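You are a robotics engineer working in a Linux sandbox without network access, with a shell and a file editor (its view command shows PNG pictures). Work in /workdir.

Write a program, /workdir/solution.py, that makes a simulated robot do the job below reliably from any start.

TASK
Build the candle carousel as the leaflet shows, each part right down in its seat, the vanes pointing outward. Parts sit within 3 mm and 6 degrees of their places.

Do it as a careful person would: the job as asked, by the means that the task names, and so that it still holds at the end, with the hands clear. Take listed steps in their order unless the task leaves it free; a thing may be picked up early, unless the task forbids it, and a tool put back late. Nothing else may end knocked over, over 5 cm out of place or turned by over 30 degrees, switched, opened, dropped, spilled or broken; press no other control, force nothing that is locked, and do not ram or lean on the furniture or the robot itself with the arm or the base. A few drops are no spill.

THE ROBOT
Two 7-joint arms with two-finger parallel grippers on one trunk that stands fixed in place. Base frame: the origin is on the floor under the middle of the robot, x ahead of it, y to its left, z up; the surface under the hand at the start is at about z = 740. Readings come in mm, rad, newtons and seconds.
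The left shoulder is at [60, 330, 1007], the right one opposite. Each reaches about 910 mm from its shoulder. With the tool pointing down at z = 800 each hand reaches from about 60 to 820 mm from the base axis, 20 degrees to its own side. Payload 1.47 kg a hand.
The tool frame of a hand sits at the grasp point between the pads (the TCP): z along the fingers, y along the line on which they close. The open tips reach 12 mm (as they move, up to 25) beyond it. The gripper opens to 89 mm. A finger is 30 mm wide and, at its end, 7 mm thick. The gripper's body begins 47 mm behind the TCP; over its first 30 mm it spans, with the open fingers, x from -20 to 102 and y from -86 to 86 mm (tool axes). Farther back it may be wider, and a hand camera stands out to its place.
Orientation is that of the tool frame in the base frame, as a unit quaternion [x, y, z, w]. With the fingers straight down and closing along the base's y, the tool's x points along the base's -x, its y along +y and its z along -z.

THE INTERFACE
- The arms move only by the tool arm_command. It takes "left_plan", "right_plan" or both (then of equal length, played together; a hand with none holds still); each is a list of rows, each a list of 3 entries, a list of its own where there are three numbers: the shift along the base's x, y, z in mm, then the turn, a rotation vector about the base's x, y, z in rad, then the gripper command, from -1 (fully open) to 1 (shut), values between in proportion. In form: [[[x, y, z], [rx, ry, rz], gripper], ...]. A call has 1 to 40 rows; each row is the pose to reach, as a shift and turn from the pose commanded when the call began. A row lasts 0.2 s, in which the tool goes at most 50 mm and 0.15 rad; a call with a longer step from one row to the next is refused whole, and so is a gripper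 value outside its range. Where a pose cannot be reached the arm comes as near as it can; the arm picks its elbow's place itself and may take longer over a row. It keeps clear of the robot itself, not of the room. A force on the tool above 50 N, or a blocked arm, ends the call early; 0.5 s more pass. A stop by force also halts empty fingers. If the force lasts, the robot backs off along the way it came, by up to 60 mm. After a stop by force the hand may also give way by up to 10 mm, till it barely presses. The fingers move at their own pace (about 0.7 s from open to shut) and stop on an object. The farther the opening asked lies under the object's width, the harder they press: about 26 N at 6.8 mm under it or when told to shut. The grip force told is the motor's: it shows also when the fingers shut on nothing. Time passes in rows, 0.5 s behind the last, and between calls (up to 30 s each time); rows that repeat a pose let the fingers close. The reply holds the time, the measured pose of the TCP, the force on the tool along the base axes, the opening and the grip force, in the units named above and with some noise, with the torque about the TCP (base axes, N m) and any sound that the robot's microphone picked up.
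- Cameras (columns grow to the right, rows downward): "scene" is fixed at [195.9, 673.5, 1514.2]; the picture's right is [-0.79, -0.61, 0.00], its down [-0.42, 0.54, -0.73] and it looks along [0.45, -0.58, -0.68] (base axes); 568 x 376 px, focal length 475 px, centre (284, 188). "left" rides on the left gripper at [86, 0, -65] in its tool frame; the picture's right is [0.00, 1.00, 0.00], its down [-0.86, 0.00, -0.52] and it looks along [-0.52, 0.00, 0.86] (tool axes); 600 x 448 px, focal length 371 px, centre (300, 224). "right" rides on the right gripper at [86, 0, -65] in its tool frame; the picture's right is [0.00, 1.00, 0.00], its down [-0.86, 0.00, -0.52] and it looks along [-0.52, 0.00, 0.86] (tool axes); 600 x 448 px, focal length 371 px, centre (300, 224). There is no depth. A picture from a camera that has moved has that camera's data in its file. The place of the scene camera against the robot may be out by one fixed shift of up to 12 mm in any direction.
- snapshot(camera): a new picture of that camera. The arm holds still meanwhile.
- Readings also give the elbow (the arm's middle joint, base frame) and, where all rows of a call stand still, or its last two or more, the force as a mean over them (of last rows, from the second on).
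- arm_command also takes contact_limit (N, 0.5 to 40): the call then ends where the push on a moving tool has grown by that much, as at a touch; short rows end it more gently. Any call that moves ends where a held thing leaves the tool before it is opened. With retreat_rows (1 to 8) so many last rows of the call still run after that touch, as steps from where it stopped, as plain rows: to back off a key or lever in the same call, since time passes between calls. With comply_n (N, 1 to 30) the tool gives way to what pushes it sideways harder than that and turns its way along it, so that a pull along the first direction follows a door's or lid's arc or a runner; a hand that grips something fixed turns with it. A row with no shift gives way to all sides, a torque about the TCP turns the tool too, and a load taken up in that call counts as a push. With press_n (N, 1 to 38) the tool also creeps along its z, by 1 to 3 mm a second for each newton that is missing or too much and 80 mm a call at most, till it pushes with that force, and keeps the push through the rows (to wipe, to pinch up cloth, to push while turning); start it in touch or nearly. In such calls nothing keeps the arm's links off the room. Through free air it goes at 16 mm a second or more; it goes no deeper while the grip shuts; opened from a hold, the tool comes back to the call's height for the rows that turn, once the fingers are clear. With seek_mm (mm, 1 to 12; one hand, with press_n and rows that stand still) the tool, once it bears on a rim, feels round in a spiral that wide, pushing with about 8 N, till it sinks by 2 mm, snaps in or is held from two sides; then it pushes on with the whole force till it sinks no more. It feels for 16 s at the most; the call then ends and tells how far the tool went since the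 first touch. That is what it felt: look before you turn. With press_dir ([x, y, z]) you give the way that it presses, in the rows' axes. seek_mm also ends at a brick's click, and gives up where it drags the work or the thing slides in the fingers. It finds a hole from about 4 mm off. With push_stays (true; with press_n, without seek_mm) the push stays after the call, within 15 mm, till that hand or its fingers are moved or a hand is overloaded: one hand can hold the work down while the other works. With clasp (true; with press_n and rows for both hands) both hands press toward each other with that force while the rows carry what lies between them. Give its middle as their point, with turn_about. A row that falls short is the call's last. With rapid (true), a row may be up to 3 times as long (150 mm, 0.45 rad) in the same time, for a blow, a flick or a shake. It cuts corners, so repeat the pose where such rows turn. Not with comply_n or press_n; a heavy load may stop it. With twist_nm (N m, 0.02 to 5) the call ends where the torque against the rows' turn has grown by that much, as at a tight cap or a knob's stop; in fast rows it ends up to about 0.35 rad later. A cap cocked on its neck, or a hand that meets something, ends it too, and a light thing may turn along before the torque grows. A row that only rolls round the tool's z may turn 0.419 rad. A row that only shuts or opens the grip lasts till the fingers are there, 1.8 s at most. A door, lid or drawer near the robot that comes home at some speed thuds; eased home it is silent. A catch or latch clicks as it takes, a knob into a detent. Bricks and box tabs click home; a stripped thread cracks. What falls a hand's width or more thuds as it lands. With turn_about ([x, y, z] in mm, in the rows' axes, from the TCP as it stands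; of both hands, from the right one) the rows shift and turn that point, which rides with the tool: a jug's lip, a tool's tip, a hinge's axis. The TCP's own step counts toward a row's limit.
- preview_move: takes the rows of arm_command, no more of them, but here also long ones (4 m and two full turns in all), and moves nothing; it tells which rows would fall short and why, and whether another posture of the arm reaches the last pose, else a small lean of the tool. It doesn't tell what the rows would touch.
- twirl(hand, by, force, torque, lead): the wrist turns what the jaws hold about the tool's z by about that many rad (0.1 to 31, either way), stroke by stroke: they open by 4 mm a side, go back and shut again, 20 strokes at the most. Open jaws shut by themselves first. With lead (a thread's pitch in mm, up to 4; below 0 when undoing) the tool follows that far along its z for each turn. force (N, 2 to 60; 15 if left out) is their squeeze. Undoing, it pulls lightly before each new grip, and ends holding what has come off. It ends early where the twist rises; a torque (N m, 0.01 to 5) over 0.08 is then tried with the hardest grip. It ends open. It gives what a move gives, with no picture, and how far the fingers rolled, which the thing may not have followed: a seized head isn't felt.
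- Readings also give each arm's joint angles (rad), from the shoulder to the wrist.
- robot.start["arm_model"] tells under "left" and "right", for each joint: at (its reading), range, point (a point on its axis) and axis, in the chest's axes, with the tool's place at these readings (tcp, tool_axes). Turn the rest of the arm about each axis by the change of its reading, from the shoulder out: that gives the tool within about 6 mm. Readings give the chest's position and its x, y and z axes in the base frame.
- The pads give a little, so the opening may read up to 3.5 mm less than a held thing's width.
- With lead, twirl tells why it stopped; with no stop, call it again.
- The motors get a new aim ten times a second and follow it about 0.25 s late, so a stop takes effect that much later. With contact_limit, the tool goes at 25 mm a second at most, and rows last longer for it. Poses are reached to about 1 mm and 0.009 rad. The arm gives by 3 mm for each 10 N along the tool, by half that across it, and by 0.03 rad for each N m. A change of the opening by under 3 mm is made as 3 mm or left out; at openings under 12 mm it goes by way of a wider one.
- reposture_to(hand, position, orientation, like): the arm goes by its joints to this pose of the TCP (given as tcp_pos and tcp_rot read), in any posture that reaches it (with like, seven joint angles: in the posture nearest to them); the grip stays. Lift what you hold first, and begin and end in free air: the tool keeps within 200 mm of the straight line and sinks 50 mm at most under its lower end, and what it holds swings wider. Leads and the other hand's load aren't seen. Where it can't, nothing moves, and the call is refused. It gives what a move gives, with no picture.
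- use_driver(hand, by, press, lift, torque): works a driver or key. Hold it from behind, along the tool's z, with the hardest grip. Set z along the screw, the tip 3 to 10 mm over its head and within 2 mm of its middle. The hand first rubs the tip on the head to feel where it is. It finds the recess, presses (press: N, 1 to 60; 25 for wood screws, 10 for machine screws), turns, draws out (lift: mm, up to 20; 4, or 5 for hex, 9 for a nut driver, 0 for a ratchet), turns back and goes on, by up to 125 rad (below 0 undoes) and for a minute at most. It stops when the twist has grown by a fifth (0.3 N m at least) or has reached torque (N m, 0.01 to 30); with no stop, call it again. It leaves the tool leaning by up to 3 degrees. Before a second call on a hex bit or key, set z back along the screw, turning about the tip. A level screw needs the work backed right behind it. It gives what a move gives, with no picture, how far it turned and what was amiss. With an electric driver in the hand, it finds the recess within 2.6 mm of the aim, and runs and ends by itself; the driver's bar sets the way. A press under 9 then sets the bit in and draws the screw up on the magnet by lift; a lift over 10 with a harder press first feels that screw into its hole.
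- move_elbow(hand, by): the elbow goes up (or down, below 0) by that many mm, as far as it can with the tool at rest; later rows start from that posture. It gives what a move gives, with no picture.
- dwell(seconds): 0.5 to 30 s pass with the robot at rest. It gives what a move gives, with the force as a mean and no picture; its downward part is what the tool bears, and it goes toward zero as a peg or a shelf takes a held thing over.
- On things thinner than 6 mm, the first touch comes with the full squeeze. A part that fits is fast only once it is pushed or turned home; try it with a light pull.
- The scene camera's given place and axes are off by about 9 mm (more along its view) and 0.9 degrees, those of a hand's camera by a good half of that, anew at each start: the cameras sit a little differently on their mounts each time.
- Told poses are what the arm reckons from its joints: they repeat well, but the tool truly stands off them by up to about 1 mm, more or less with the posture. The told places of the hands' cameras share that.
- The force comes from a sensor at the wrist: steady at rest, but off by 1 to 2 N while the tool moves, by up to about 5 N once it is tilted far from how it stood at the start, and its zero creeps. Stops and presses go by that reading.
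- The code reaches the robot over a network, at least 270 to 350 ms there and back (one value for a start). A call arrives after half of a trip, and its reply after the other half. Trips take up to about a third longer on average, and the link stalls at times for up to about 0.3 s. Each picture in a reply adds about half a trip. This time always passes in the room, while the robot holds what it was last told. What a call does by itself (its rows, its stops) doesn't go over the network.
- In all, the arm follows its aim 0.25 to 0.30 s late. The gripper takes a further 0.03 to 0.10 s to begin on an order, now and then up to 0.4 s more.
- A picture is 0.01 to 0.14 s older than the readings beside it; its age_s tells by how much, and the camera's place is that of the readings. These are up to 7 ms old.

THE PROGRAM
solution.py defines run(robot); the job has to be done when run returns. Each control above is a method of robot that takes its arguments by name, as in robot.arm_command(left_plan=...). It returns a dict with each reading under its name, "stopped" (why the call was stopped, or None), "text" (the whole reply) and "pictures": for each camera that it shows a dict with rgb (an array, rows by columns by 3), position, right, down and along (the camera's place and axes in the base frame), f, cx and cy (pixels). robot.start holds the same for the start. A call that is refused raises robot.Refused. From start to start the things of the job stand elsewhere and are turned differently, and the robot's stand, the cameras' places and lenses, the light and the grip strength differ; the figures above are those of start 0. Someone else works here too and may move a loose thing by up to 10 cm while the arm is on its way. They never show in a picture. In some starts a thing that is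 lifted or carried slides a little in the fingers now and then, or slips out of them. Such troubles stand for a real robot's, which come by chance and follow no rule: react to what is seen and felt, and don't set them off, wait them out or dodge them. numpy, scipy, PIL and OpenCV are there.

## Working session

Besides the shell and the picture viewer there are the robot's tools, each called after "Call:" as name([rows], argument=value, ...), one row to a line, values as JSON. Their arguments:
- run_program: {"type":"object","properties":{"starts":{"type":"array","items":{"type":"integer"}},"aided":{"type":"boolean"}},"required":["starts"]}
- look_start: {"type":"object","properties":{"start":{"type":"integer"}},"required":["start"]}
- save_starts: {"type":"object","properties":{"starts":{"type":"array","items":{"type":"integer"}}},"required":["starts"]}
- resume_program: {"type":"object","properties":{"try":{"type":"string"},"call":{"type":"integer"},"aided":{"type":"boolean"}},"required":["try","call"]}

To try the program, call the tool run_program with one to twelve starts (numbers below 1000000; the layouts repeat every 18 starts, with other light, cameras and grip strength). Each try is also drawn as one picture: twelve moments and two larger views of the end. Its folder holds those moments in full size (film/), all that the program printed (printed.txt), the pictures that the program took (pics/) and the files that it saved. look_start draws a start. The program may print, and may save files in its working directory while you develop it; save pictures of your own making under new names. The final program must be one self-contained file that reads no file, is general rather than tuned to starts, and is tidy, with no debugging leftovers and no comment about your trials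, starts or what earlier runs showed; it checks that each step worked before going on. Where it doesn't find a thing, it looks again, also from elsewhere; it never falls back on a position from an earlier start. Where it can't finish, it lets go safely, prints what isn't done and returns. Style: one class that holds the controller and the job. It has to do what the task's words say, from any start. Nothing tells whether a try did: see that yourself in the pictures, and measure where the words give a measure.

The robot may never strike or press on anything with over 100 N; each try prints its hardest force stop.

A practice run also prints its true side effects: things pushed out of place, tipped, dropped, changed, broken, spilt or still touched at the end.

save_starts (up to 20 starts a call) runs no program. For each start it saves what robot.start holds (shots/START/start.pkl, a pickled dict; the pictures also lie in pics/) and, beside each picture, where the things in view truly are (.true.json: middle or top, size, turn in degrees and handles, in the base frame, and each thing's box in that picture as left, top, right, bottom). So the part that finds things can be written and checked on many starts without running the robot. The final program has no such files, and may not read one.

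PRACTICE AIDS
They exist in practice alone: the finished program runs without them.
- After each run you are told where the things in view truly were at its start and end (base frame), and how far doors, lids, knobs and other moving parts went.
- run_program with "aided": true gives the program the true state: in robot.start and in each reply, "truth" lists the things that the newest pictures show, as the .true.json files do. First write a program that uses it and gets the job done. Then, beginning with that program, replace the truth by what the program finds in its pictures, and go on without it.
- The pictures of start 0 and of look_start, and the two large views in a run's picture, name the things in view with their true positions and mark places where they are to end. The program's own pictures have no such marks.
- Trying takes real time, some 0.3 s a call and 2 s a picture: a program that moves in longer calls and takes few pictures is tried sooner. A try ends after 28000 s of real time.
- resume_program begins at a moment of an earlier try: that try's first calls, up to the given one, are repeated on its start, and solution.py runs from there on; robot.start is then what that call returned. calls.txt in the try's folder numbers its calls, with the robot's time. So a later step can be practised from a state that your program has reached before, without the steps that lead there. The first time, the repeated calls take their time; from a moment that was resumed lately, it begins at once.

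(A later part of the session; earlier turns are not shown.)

View /workdir/tmp/m0.png

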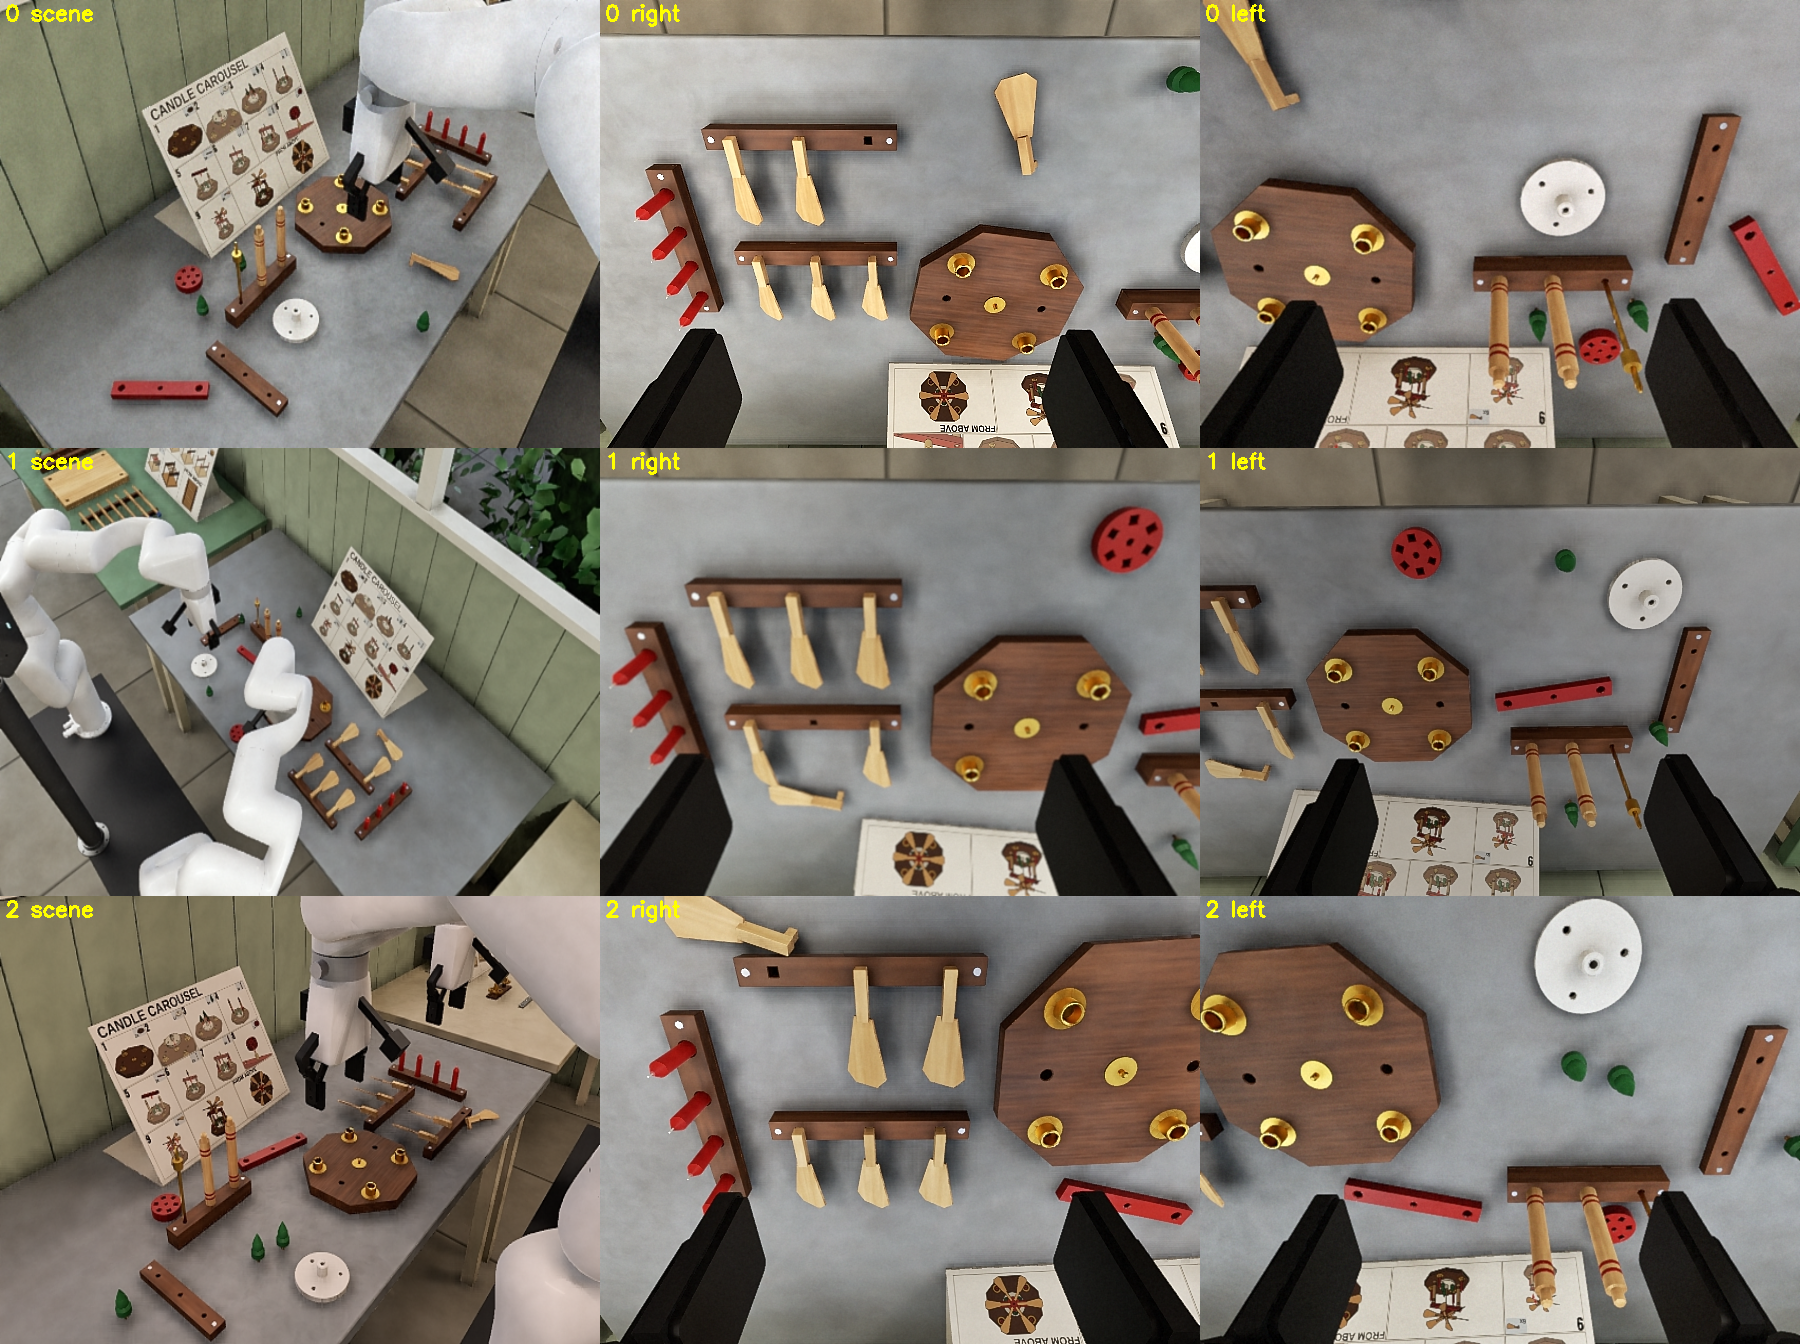

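View /workdir/tmp/m1.png

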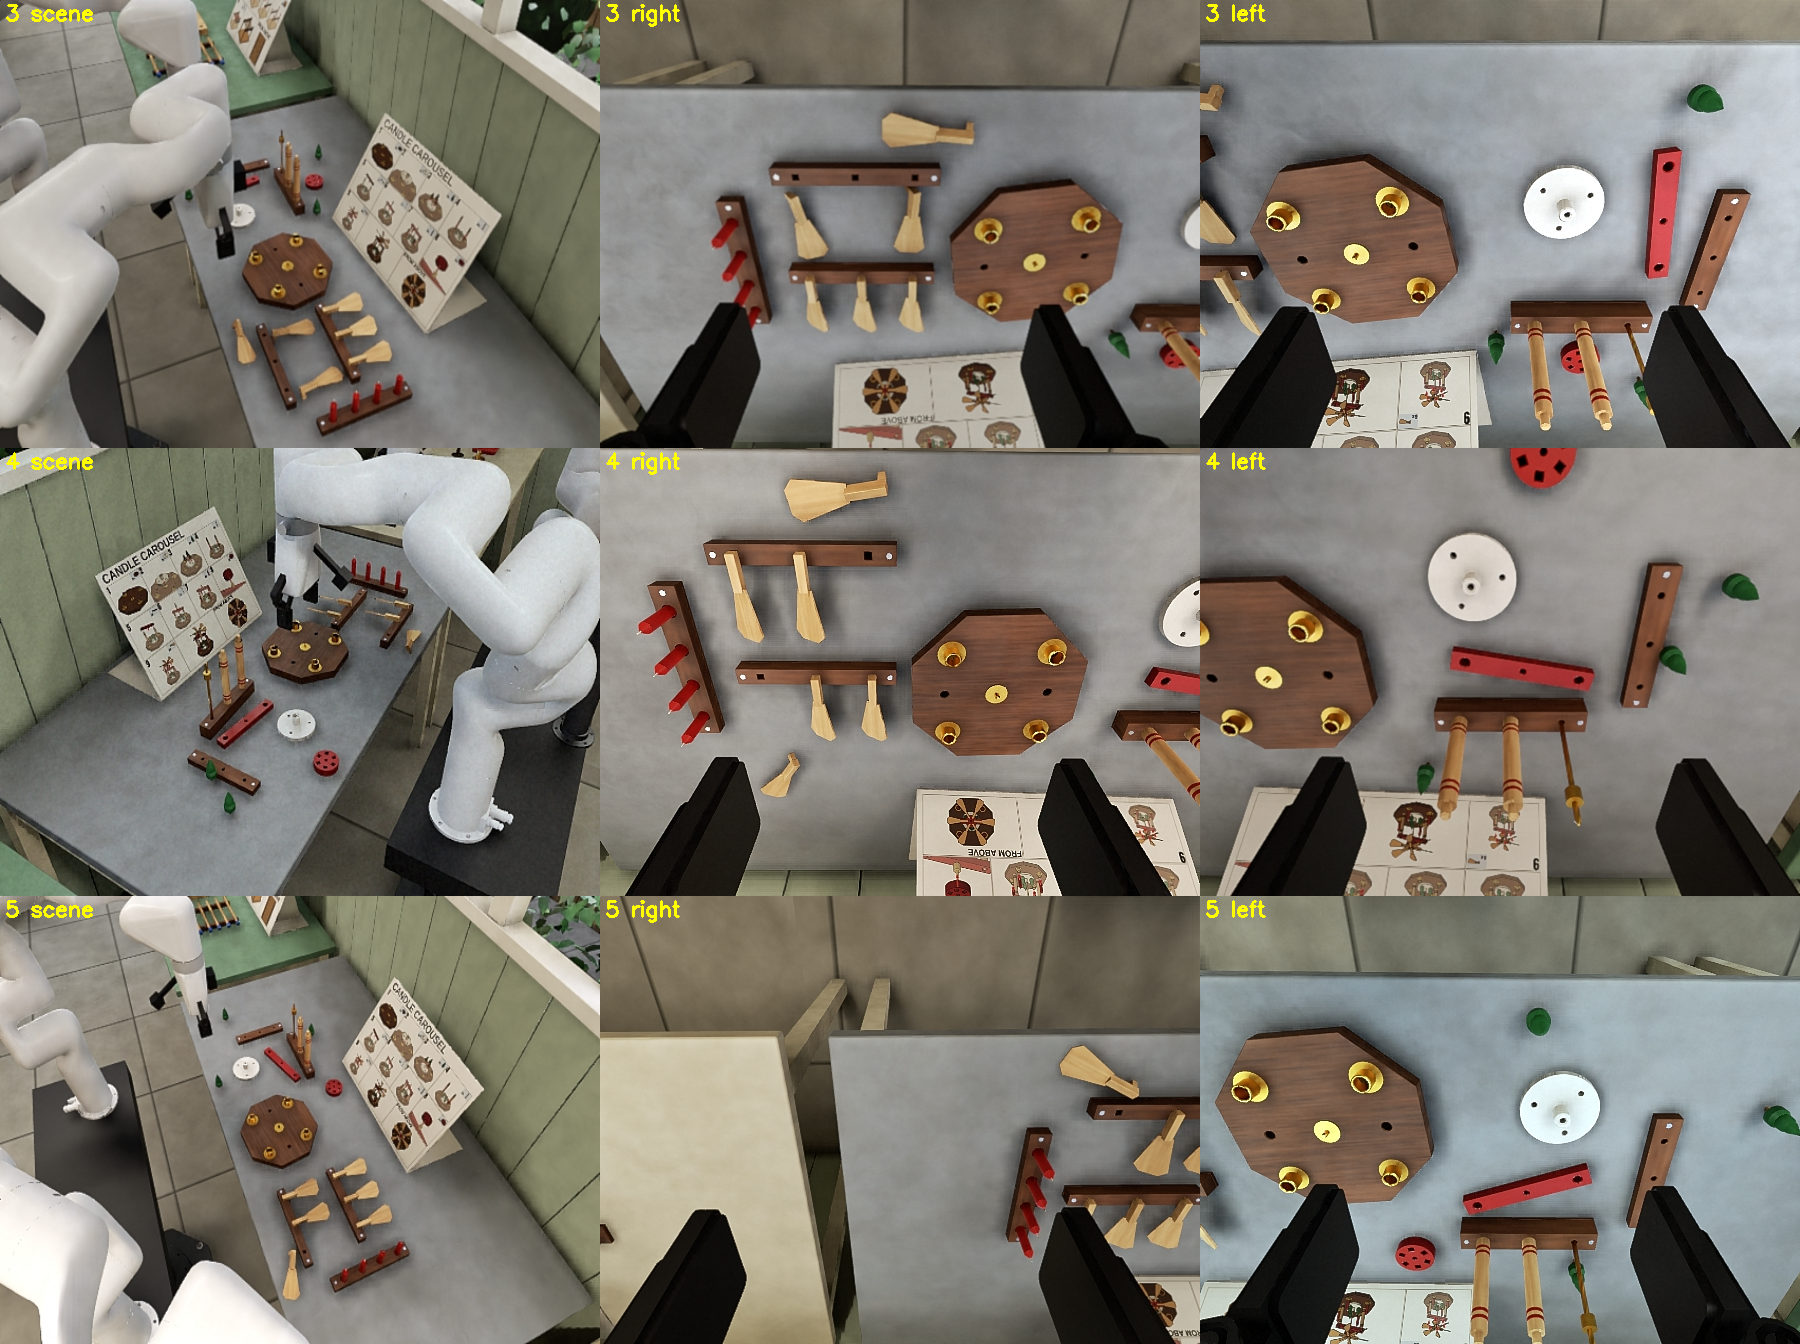

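View /workdir/tmp/m2.png

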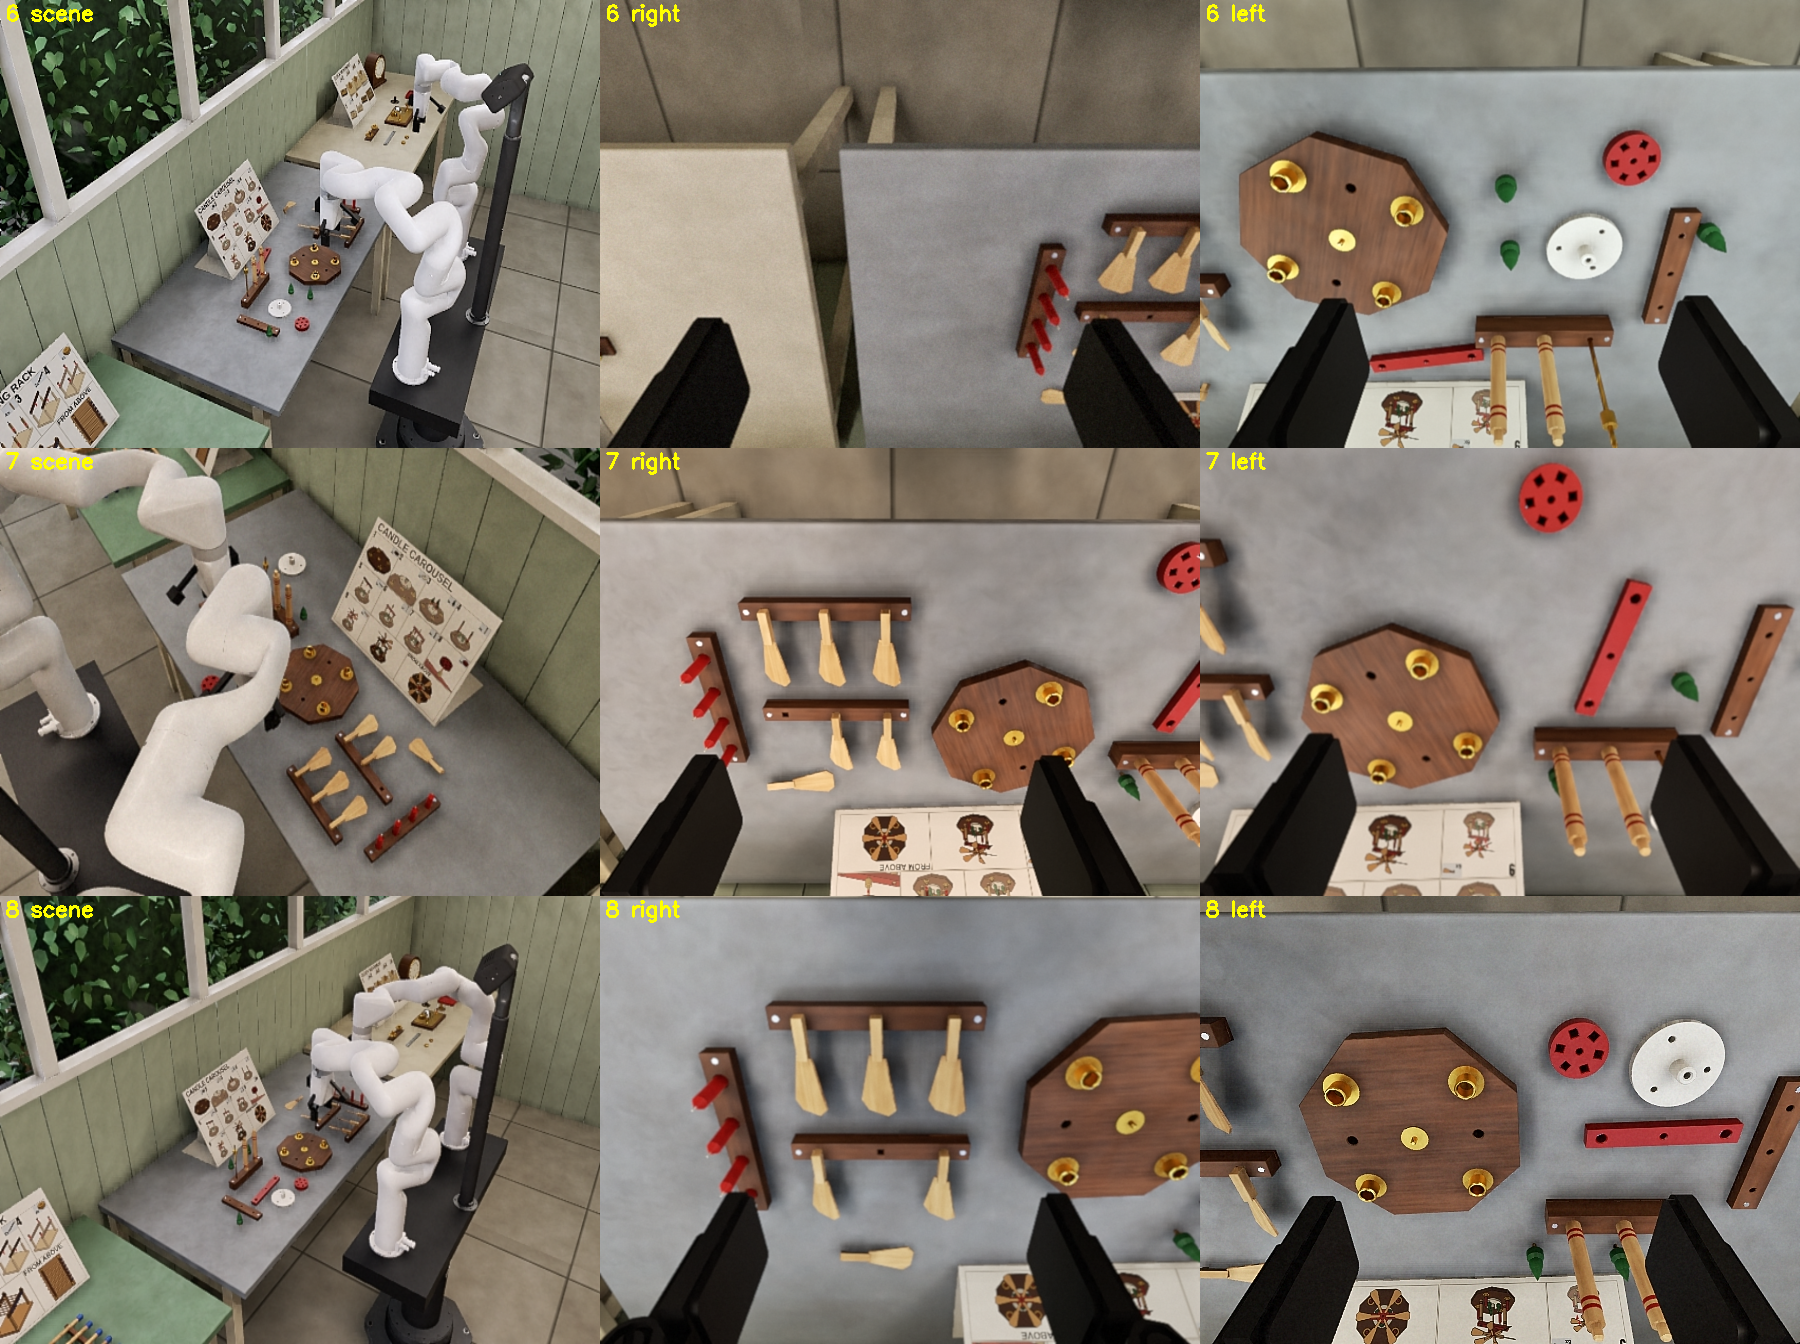

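View /workdir/tmp/m3.png

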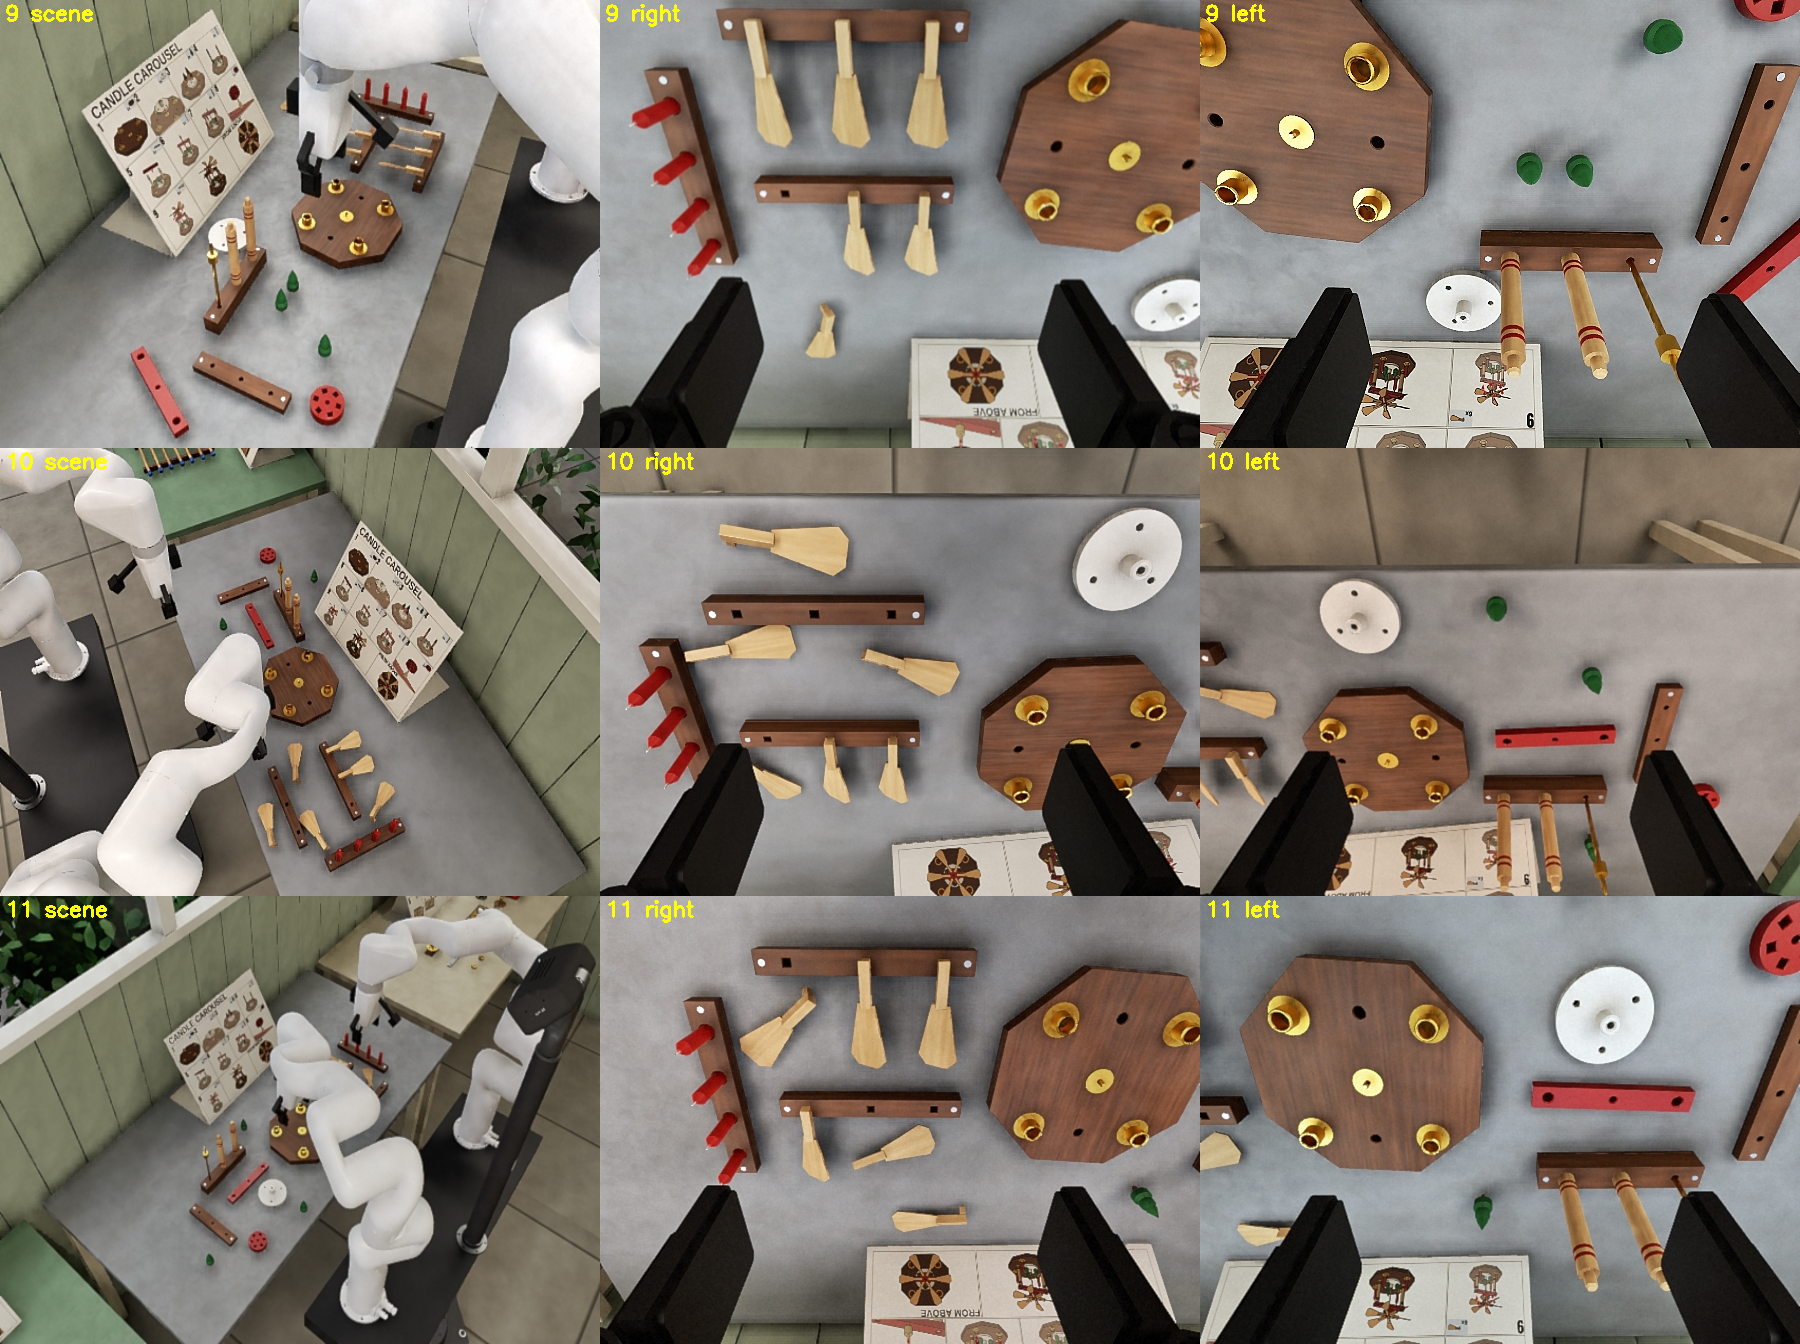

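View /workdir/tmp/m4.png

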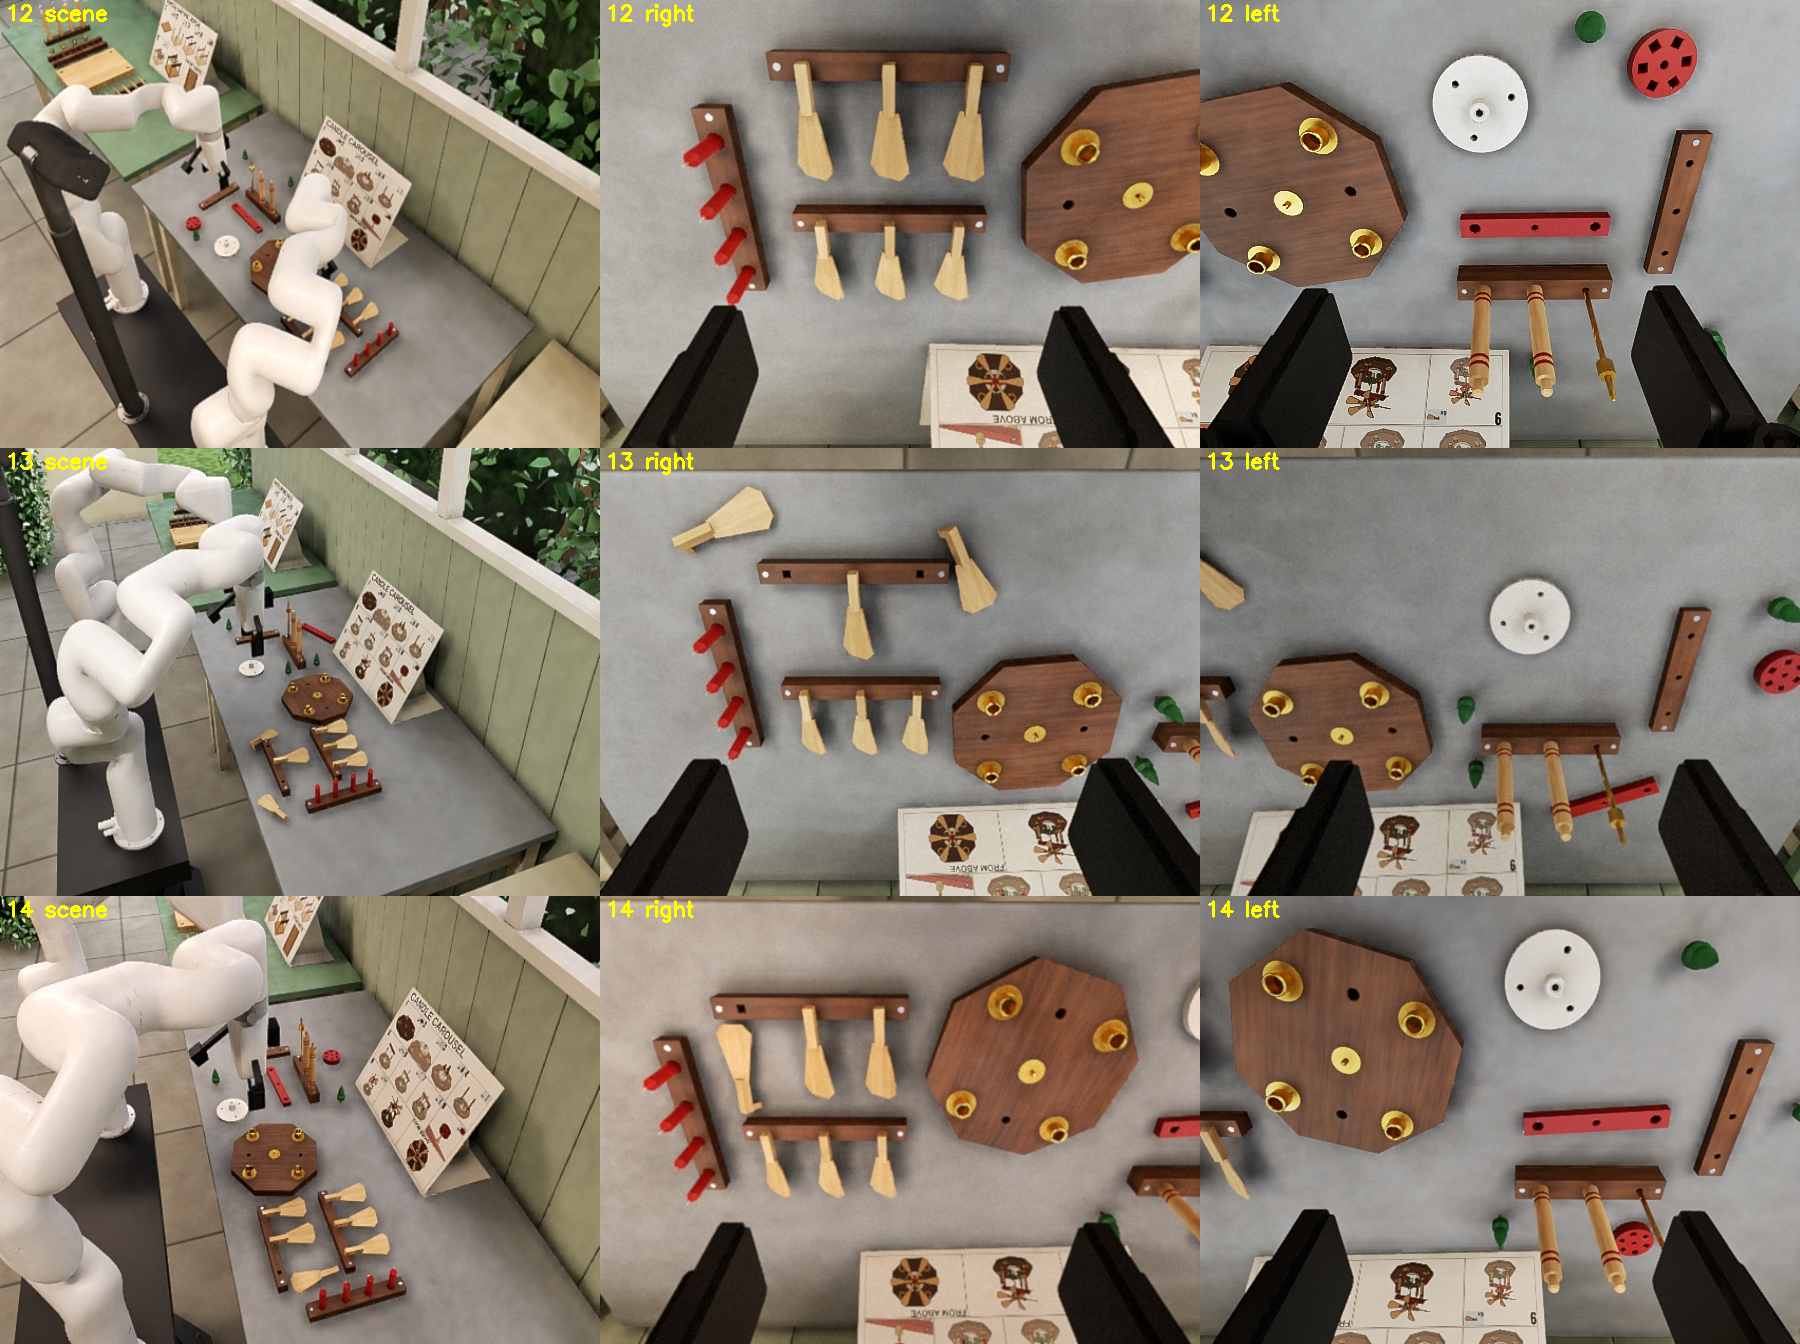

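View /workdir/tmp/m5.png

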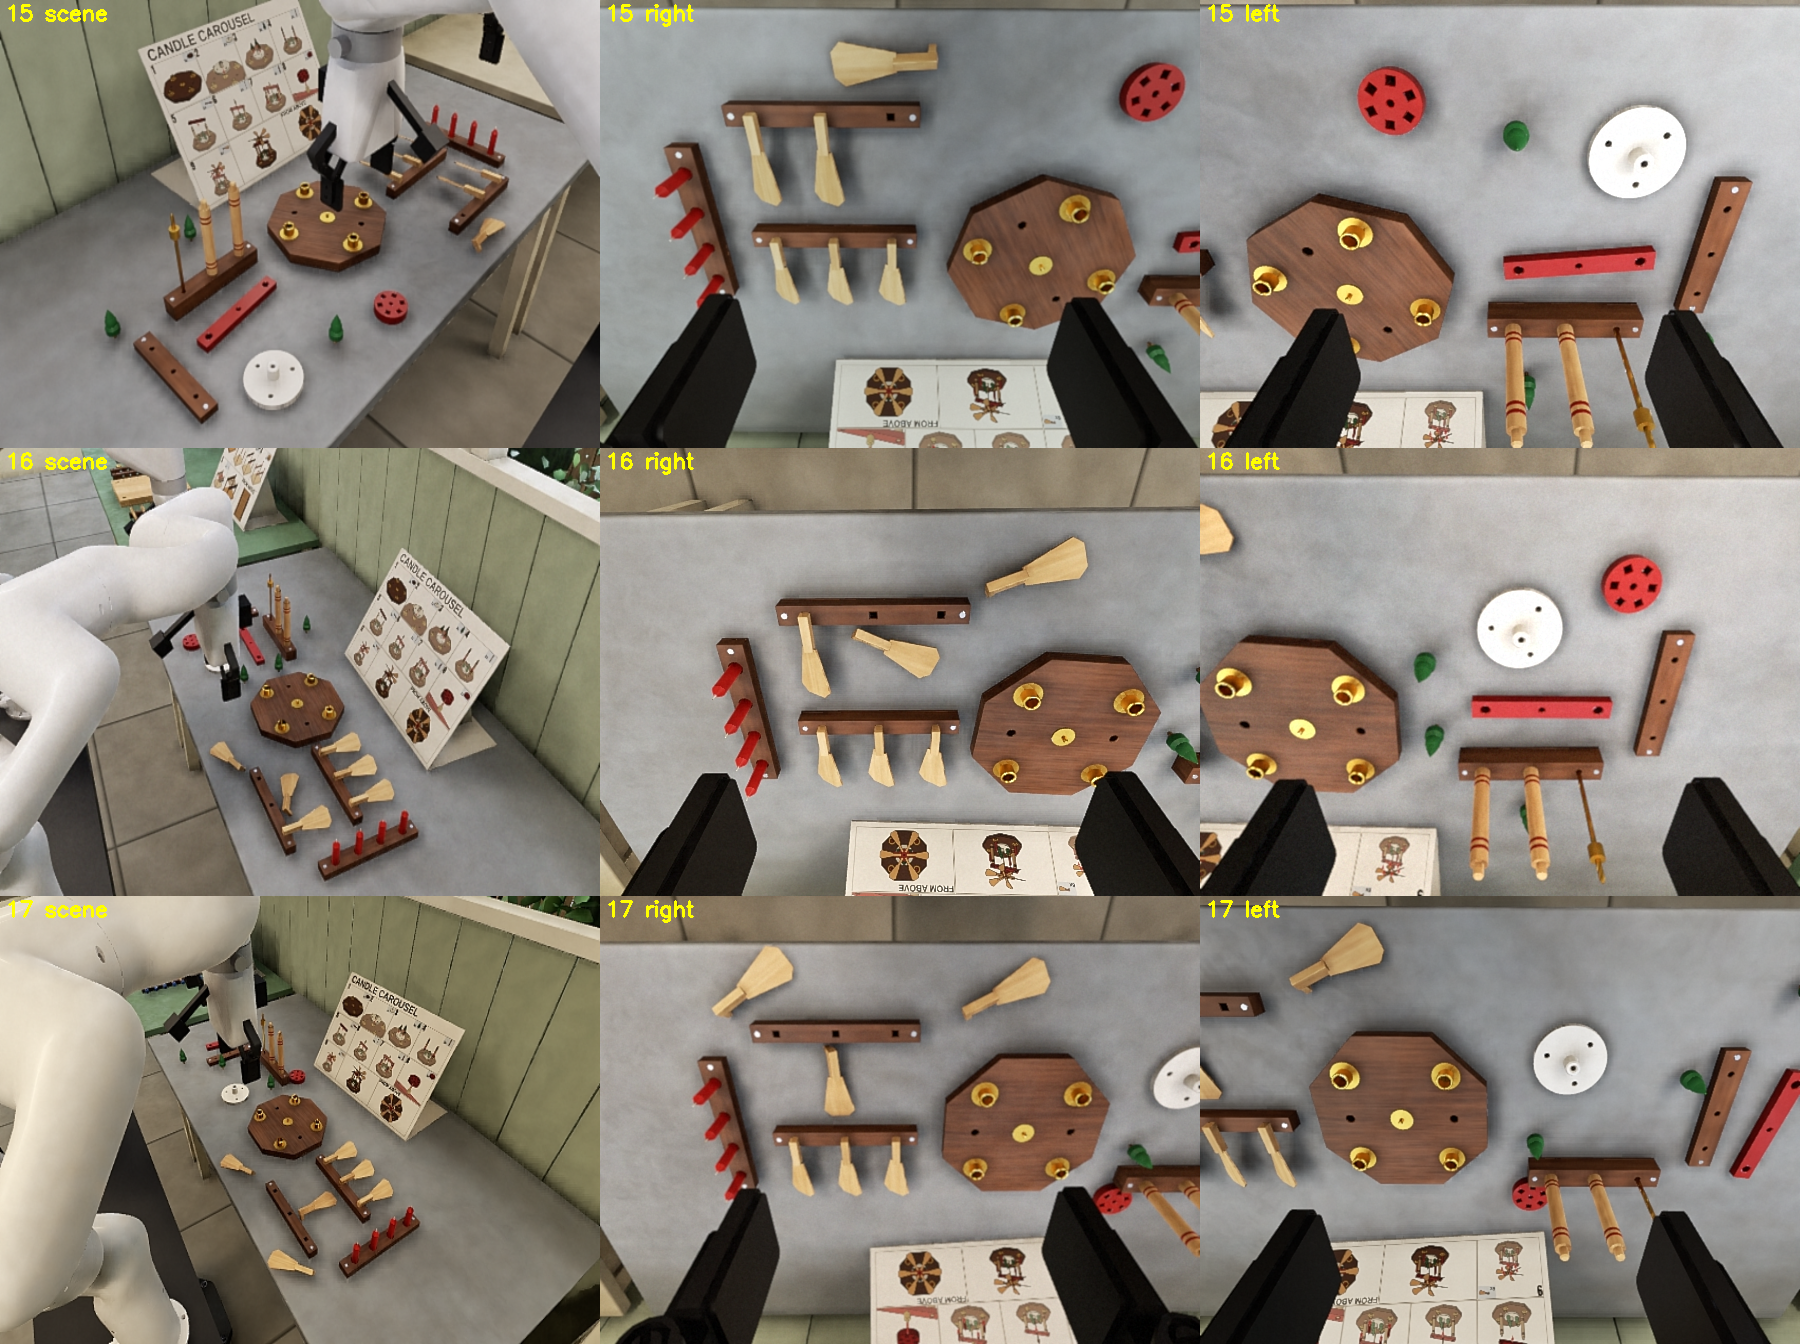

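```bash
cd /workdir; cat > tmp/exbase.py <<'E'
import numpy as np, pickle, time
from scipy.spatial.transform import Rotation as Rot
from PIL import Image
DOWN=np.array([[-1,0,0],[0,1,0],[0,0,-1.]])
def Rz(a): return Rot.from_rotvec([0,0,a]).as_matrix()
def Ry(a): return Rot.from_rotvec([0,a,0]).as_matrix()
def Rx(a): return Rot.from_rotvec([a,0,0]).as_matrix()
CAMP=np.array([86,0,-65.]); CAMA=np.array([-0.5175,0,0.8557])
class X:
    def __init__(s,robot):
        s.r=robot; s.last=robot.start; s.g={'left':-1,'right':-1}; s.n=0; s.log=[]
    def pose(s,h):
        return np.array(s.last[h+'_tcp_pos']),Rot.from_quat(s.last[h+'_tcp_rot']).as_matrix()
    def move(s,h,p,R=None,g=None,v=35,hold=0,**kw):
        p0,R0=s.pose(h)
        if R is None: R=R0
        if g is not None: s.g[h]=g
        d=np.array(p)-p0; w=Rot.from_matrix(R@R0.T).as_rotvec()
        n=int(max(1,np.ceil(np.linalg.norm(d)/v),np.ceil(np.linalg.norm(w)/0.13)))
        rows=[[list(map(float,d*(i+1)/n)),list(map(float,w*(i+1)/n)),float(s.g[h])] for i in range(n)]
        rows+= [rows[-1]]*hold
        s.last=s.r.arm_command(**{h+'_plan':rows},**kw)
        p1,R1=s.pose(h)
        print('move',h,np.round(p,1),'err',np.round(p1-p,1),np.round(Rot.from_matrix(R1@R.T).as_rotvec(),3),s.last['stopped'],list(s.last.get('pictures',{})),s.last['time'])
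        return s.last
    def snap(s,h,name):
        r=s.r.snapshot(camera=h); s.last=r
        pic=r['pictures'][h]
        pickle.dump((pic,{k:v for k,v in r.items() if k!='pictures'}),open(f'{name}.pkl','wb'))
        return pic
    def look(s,h,target,R,dist,name):
        c=np.array(target)-R@CAMA*dist
        s.move(h,c-R@CAMP,R,hold=1)
        return s.snap(h,name)
E
cat tmp/exbase.py > solution.py; cat >> solution.py <<'E'
def run(robot):
    x=X(robot)
    print(x.move('right',[380,-400,1100])['text'])
    R=Ry(-0.65)@DOWN
    for i,(y,z) in enumerate([(-10,880),(90,950),(90,820),(-10,950),(-110,950),(-110,840),(-10,840)]):
        x.look('left',[835+(z-740)*0.45,y,z+ (0 if i else 0)],R,330 if i==0 else 190,f'leaf{i}')
    print(x.last['text'])
E
```

```text
(no output)
```

Call:
run_program(starts=[0], aided=true)

```text
start 0: the program crashed; ended at 6 s after 3 calls; force stops 0; side effects: none; picture: runs/003_start0/film.png
truly, at the start (base frame, mm): carousel base middle [667.0, -84.0, 760.0], turned 82.0 degrees; carousel turntable middle [580.0, 193.0, 756.0], turned -100.0 degrees; little fir tree middle [383.0, 59.0, 768.0], turned -62.0 degrees; little fir tree middle [728.0, 295.0, 768.0], turned 70.0 degrees; little fir tree middle [743.0, 173.0, 768.0], turned 177.0 degrees; carousel pillar middle [673.0, 185.0, 830.0], turned -90.0 degrees; carousel pillar middle [673.0, 125.0, 830.0], turned -90.0 degrees; cross beam middle [675.0, 443.0, 747.0], turned -141.0 degrees; brass spindle middle [674.0, 243.0, 826.0], turned -90.0 degrees; carousel candle middle [508.0, -475.0, 778.0], turned -90.0 degrees; carousel candle middle [558.0, -475.0, 778.0], turned -90.0 degrees; carousel candle middle [608.0, -475.0, 778.0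], turned -90.0 degrees; carousel candle middle [658.0, -475.0, 778.0], turned -90.0 degrees; vane hub middle [807.0, 260.0, 748.0], turned -130.0 degrees; carousel vane middle [431.0, -83.0, 747.0], turned -163.0 degrees; carousel vane middle [490.0, -315.0, 762.0], turned 0.0 degrees
truly, at the end (base frame, mm): carousel base middle [667.0, -84.0, 760.0], turned 82.0 degrees; carousel turntable middle [580.0, 193.0, 756.0], turned -100.0 degrees; little fir tree middle [383.0, 59.0, 768.0], turned -62.0 degrees; little fir tree middle [728.0, 295.0, 768.0], turned 70.0 degrees; little fir tree middle [743.0, 173.0, 768.0], turned 177.0 degrees; carousel pillar middle [673.0, 185.0, 830.0], turned -90.0 degrees; carousel pillar middle [673.0, 125.0, 830.0], turned -90.0 degrees; cross beam middle [675.0, 443.0, 747.0], turned -141.0 degrees; brass spindle middle [674.0, 243.0, 826.0], turned -90.0 degrees; carousel candle middle [508.0, -475.0, 778.0], turned -90.0 degrees; carousel candle middle [558.0, -475.0, 778.0], turned -90.0 degrees; carousel candle middle [608.0, -475.0, 778.0], turned -90.0 degrees; carousel candle middle [658.0, -475.0, 778.0], turned -90.0 degrees; vane hub middle [807.0, 260.0, 748.0], turned -130.0 degrees; carousel vane middle [431.0, -83.0, 747.0], turned -163.0 degrees; carousel vane middle [490.0, -315.0, 762.0], turned 0.0 degrees
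move right [ 380 -400 1100] err [ 0.3  0.2 -0.3] [0. 0. 0.] None [] 2.8
time: 2.8
left_tcp_pos: [480.2, 126.3, 1036.7]
left_tcp_rot: [0.0, 1.0, 0.0, 0.001]
left_ft_force: [0.0, 0.1, 0.0]
left_moment: [-0.02, 0.0, 0.0]
left_opening: 88.8
left_grip_force: 0.1
left_joint angles: [0.38, -0.044, 0.07, 1.89, 0.003, 1.293, -2.693]
left_elbow: [95.0, 311.8, 1302.1]
right_tcp_pos: [380.3, -399.8, 1099.7]
right_tcp_rot: [0.0, 1.0, 0.0, 0.0]
right_ft_force: [0.1, 0.3, -0.1]
right_moment: [-0.04, 0.02, 0.01]
right_opening: 88.8
right_grip_force: 0.0
right_joint angles: [1.117, -0.909, -0.771, 2.079, -0.595, 1.768, -2.695]
right_elbow: [2.1, -533.2, 1216.8]
right joints allow a turn about the tool's z of: [6.283, -1.047]
chest position: [-0.1, -0.0, 1006.9]
chest axes: [[1.0, 0.0, 0.0], [0.0, 1.0, 0.0], [0.0, 0.0, 1.0]]
move left [ 699.   -10.  1001.7] err [-0.9 -0.5 -0.3] [-0.002  0.005 -0.001] None [] 5.4
Traceback (most recent call last):
  File "solution.py", line 40, in run
    x.look('left',[835+(z-740)*0.45,y,z+ (0 if i else 0)],R,330 if i==0 else 190,f'leaf{i}')
    ~~~~~~^^^^^^^^^^^^^^^^^^^^^^^^^^^^^^^^^^^^^^^^^^^^^^^^^^^^^^^^^^^^^^^^^^^^^^^^^^^^^^^^^^
  File "solution.py", line 33, in look
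    s.move(h,c-R@CAMP,R,hold=1)
    ~~~~~~^^^^^^^^^^^^^^^^^^^^^
  File "solution.py", line 15, in move
    p0,R0=s.pose(h)
          ~~~~~~^^^
  File "solution.py", line 13, in pose
    return np.array(s.last[h+'_tcp_pos']),Rot.from_quat(s.last[h+'_tcp_rot']).as_matrix()
                    ~~~~~~^^^^^^^^^^^^^^
KeyError: 'left_tcp_pos'
```

```bash
cd /workdir; sed -i "s/r=s.r.snapshot(camera=h); s.last=r/r=s.r.snapshot(camera=h)/; s/{k:v for k,v in r.items() if k!='pictures'})/{k:v for k,v in s.last.items() if k!='pictures'},r.get('truth'))/" tmp/exbase.py
cat tmp/exbase.py > solution.py; cat >> solution.py <<'E'
def run(robot):
    x=X(robot)
    x.move('right',[380,-400,1100])
    R=Ry(-0.65)@DOWN
    for i,(y,z) in enumerate([(-10,880),(90,950),(90,820),(-10,950),(-110,950),(-110,840),(-10,840)]):
        x.look('left',[835+(z-740)*0.45,y,z+ (0 if i else 0)],R,330 if i==0 else 190,f'leaf{i}')
    r=robot.snapshot(camera='left'); print(r.keys(), r['text'])
    import os; print(os.getcwd(), os.listdir('.'))
E
ls runs/003_start0 runs/003_start0/*; cat runs/003_start0/calls.txt
```

```text
runs/003_start0/calls.txt
runs/003_start0/film.png
runs/003_start0/leaf0.pkl
runs/003_start0/printed.txt
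runs/003_start0/solution.py

runs/003_start0:
calls.txt
film
film.png
leaf0.pkl
pics
printed.txt
solution.py

runs/003_start0/film:
00_0s.png
01_0s.png
02_0s.png
03_5s.png
04_5s.png
05_5s.png
06_5s.png
07_5s.png
08_5s.png
09_6s.png
10_6s.png
11_6s.png

runs/003_start0/pics:
000_left.json
000_left.png
000_right.json
000_right.png
000_scene.json
000_scene.png
004_left.json
004_left.png
1 2.8 s arm_command
2 5.4 s arm_command
3 5.7 s snapshot
```

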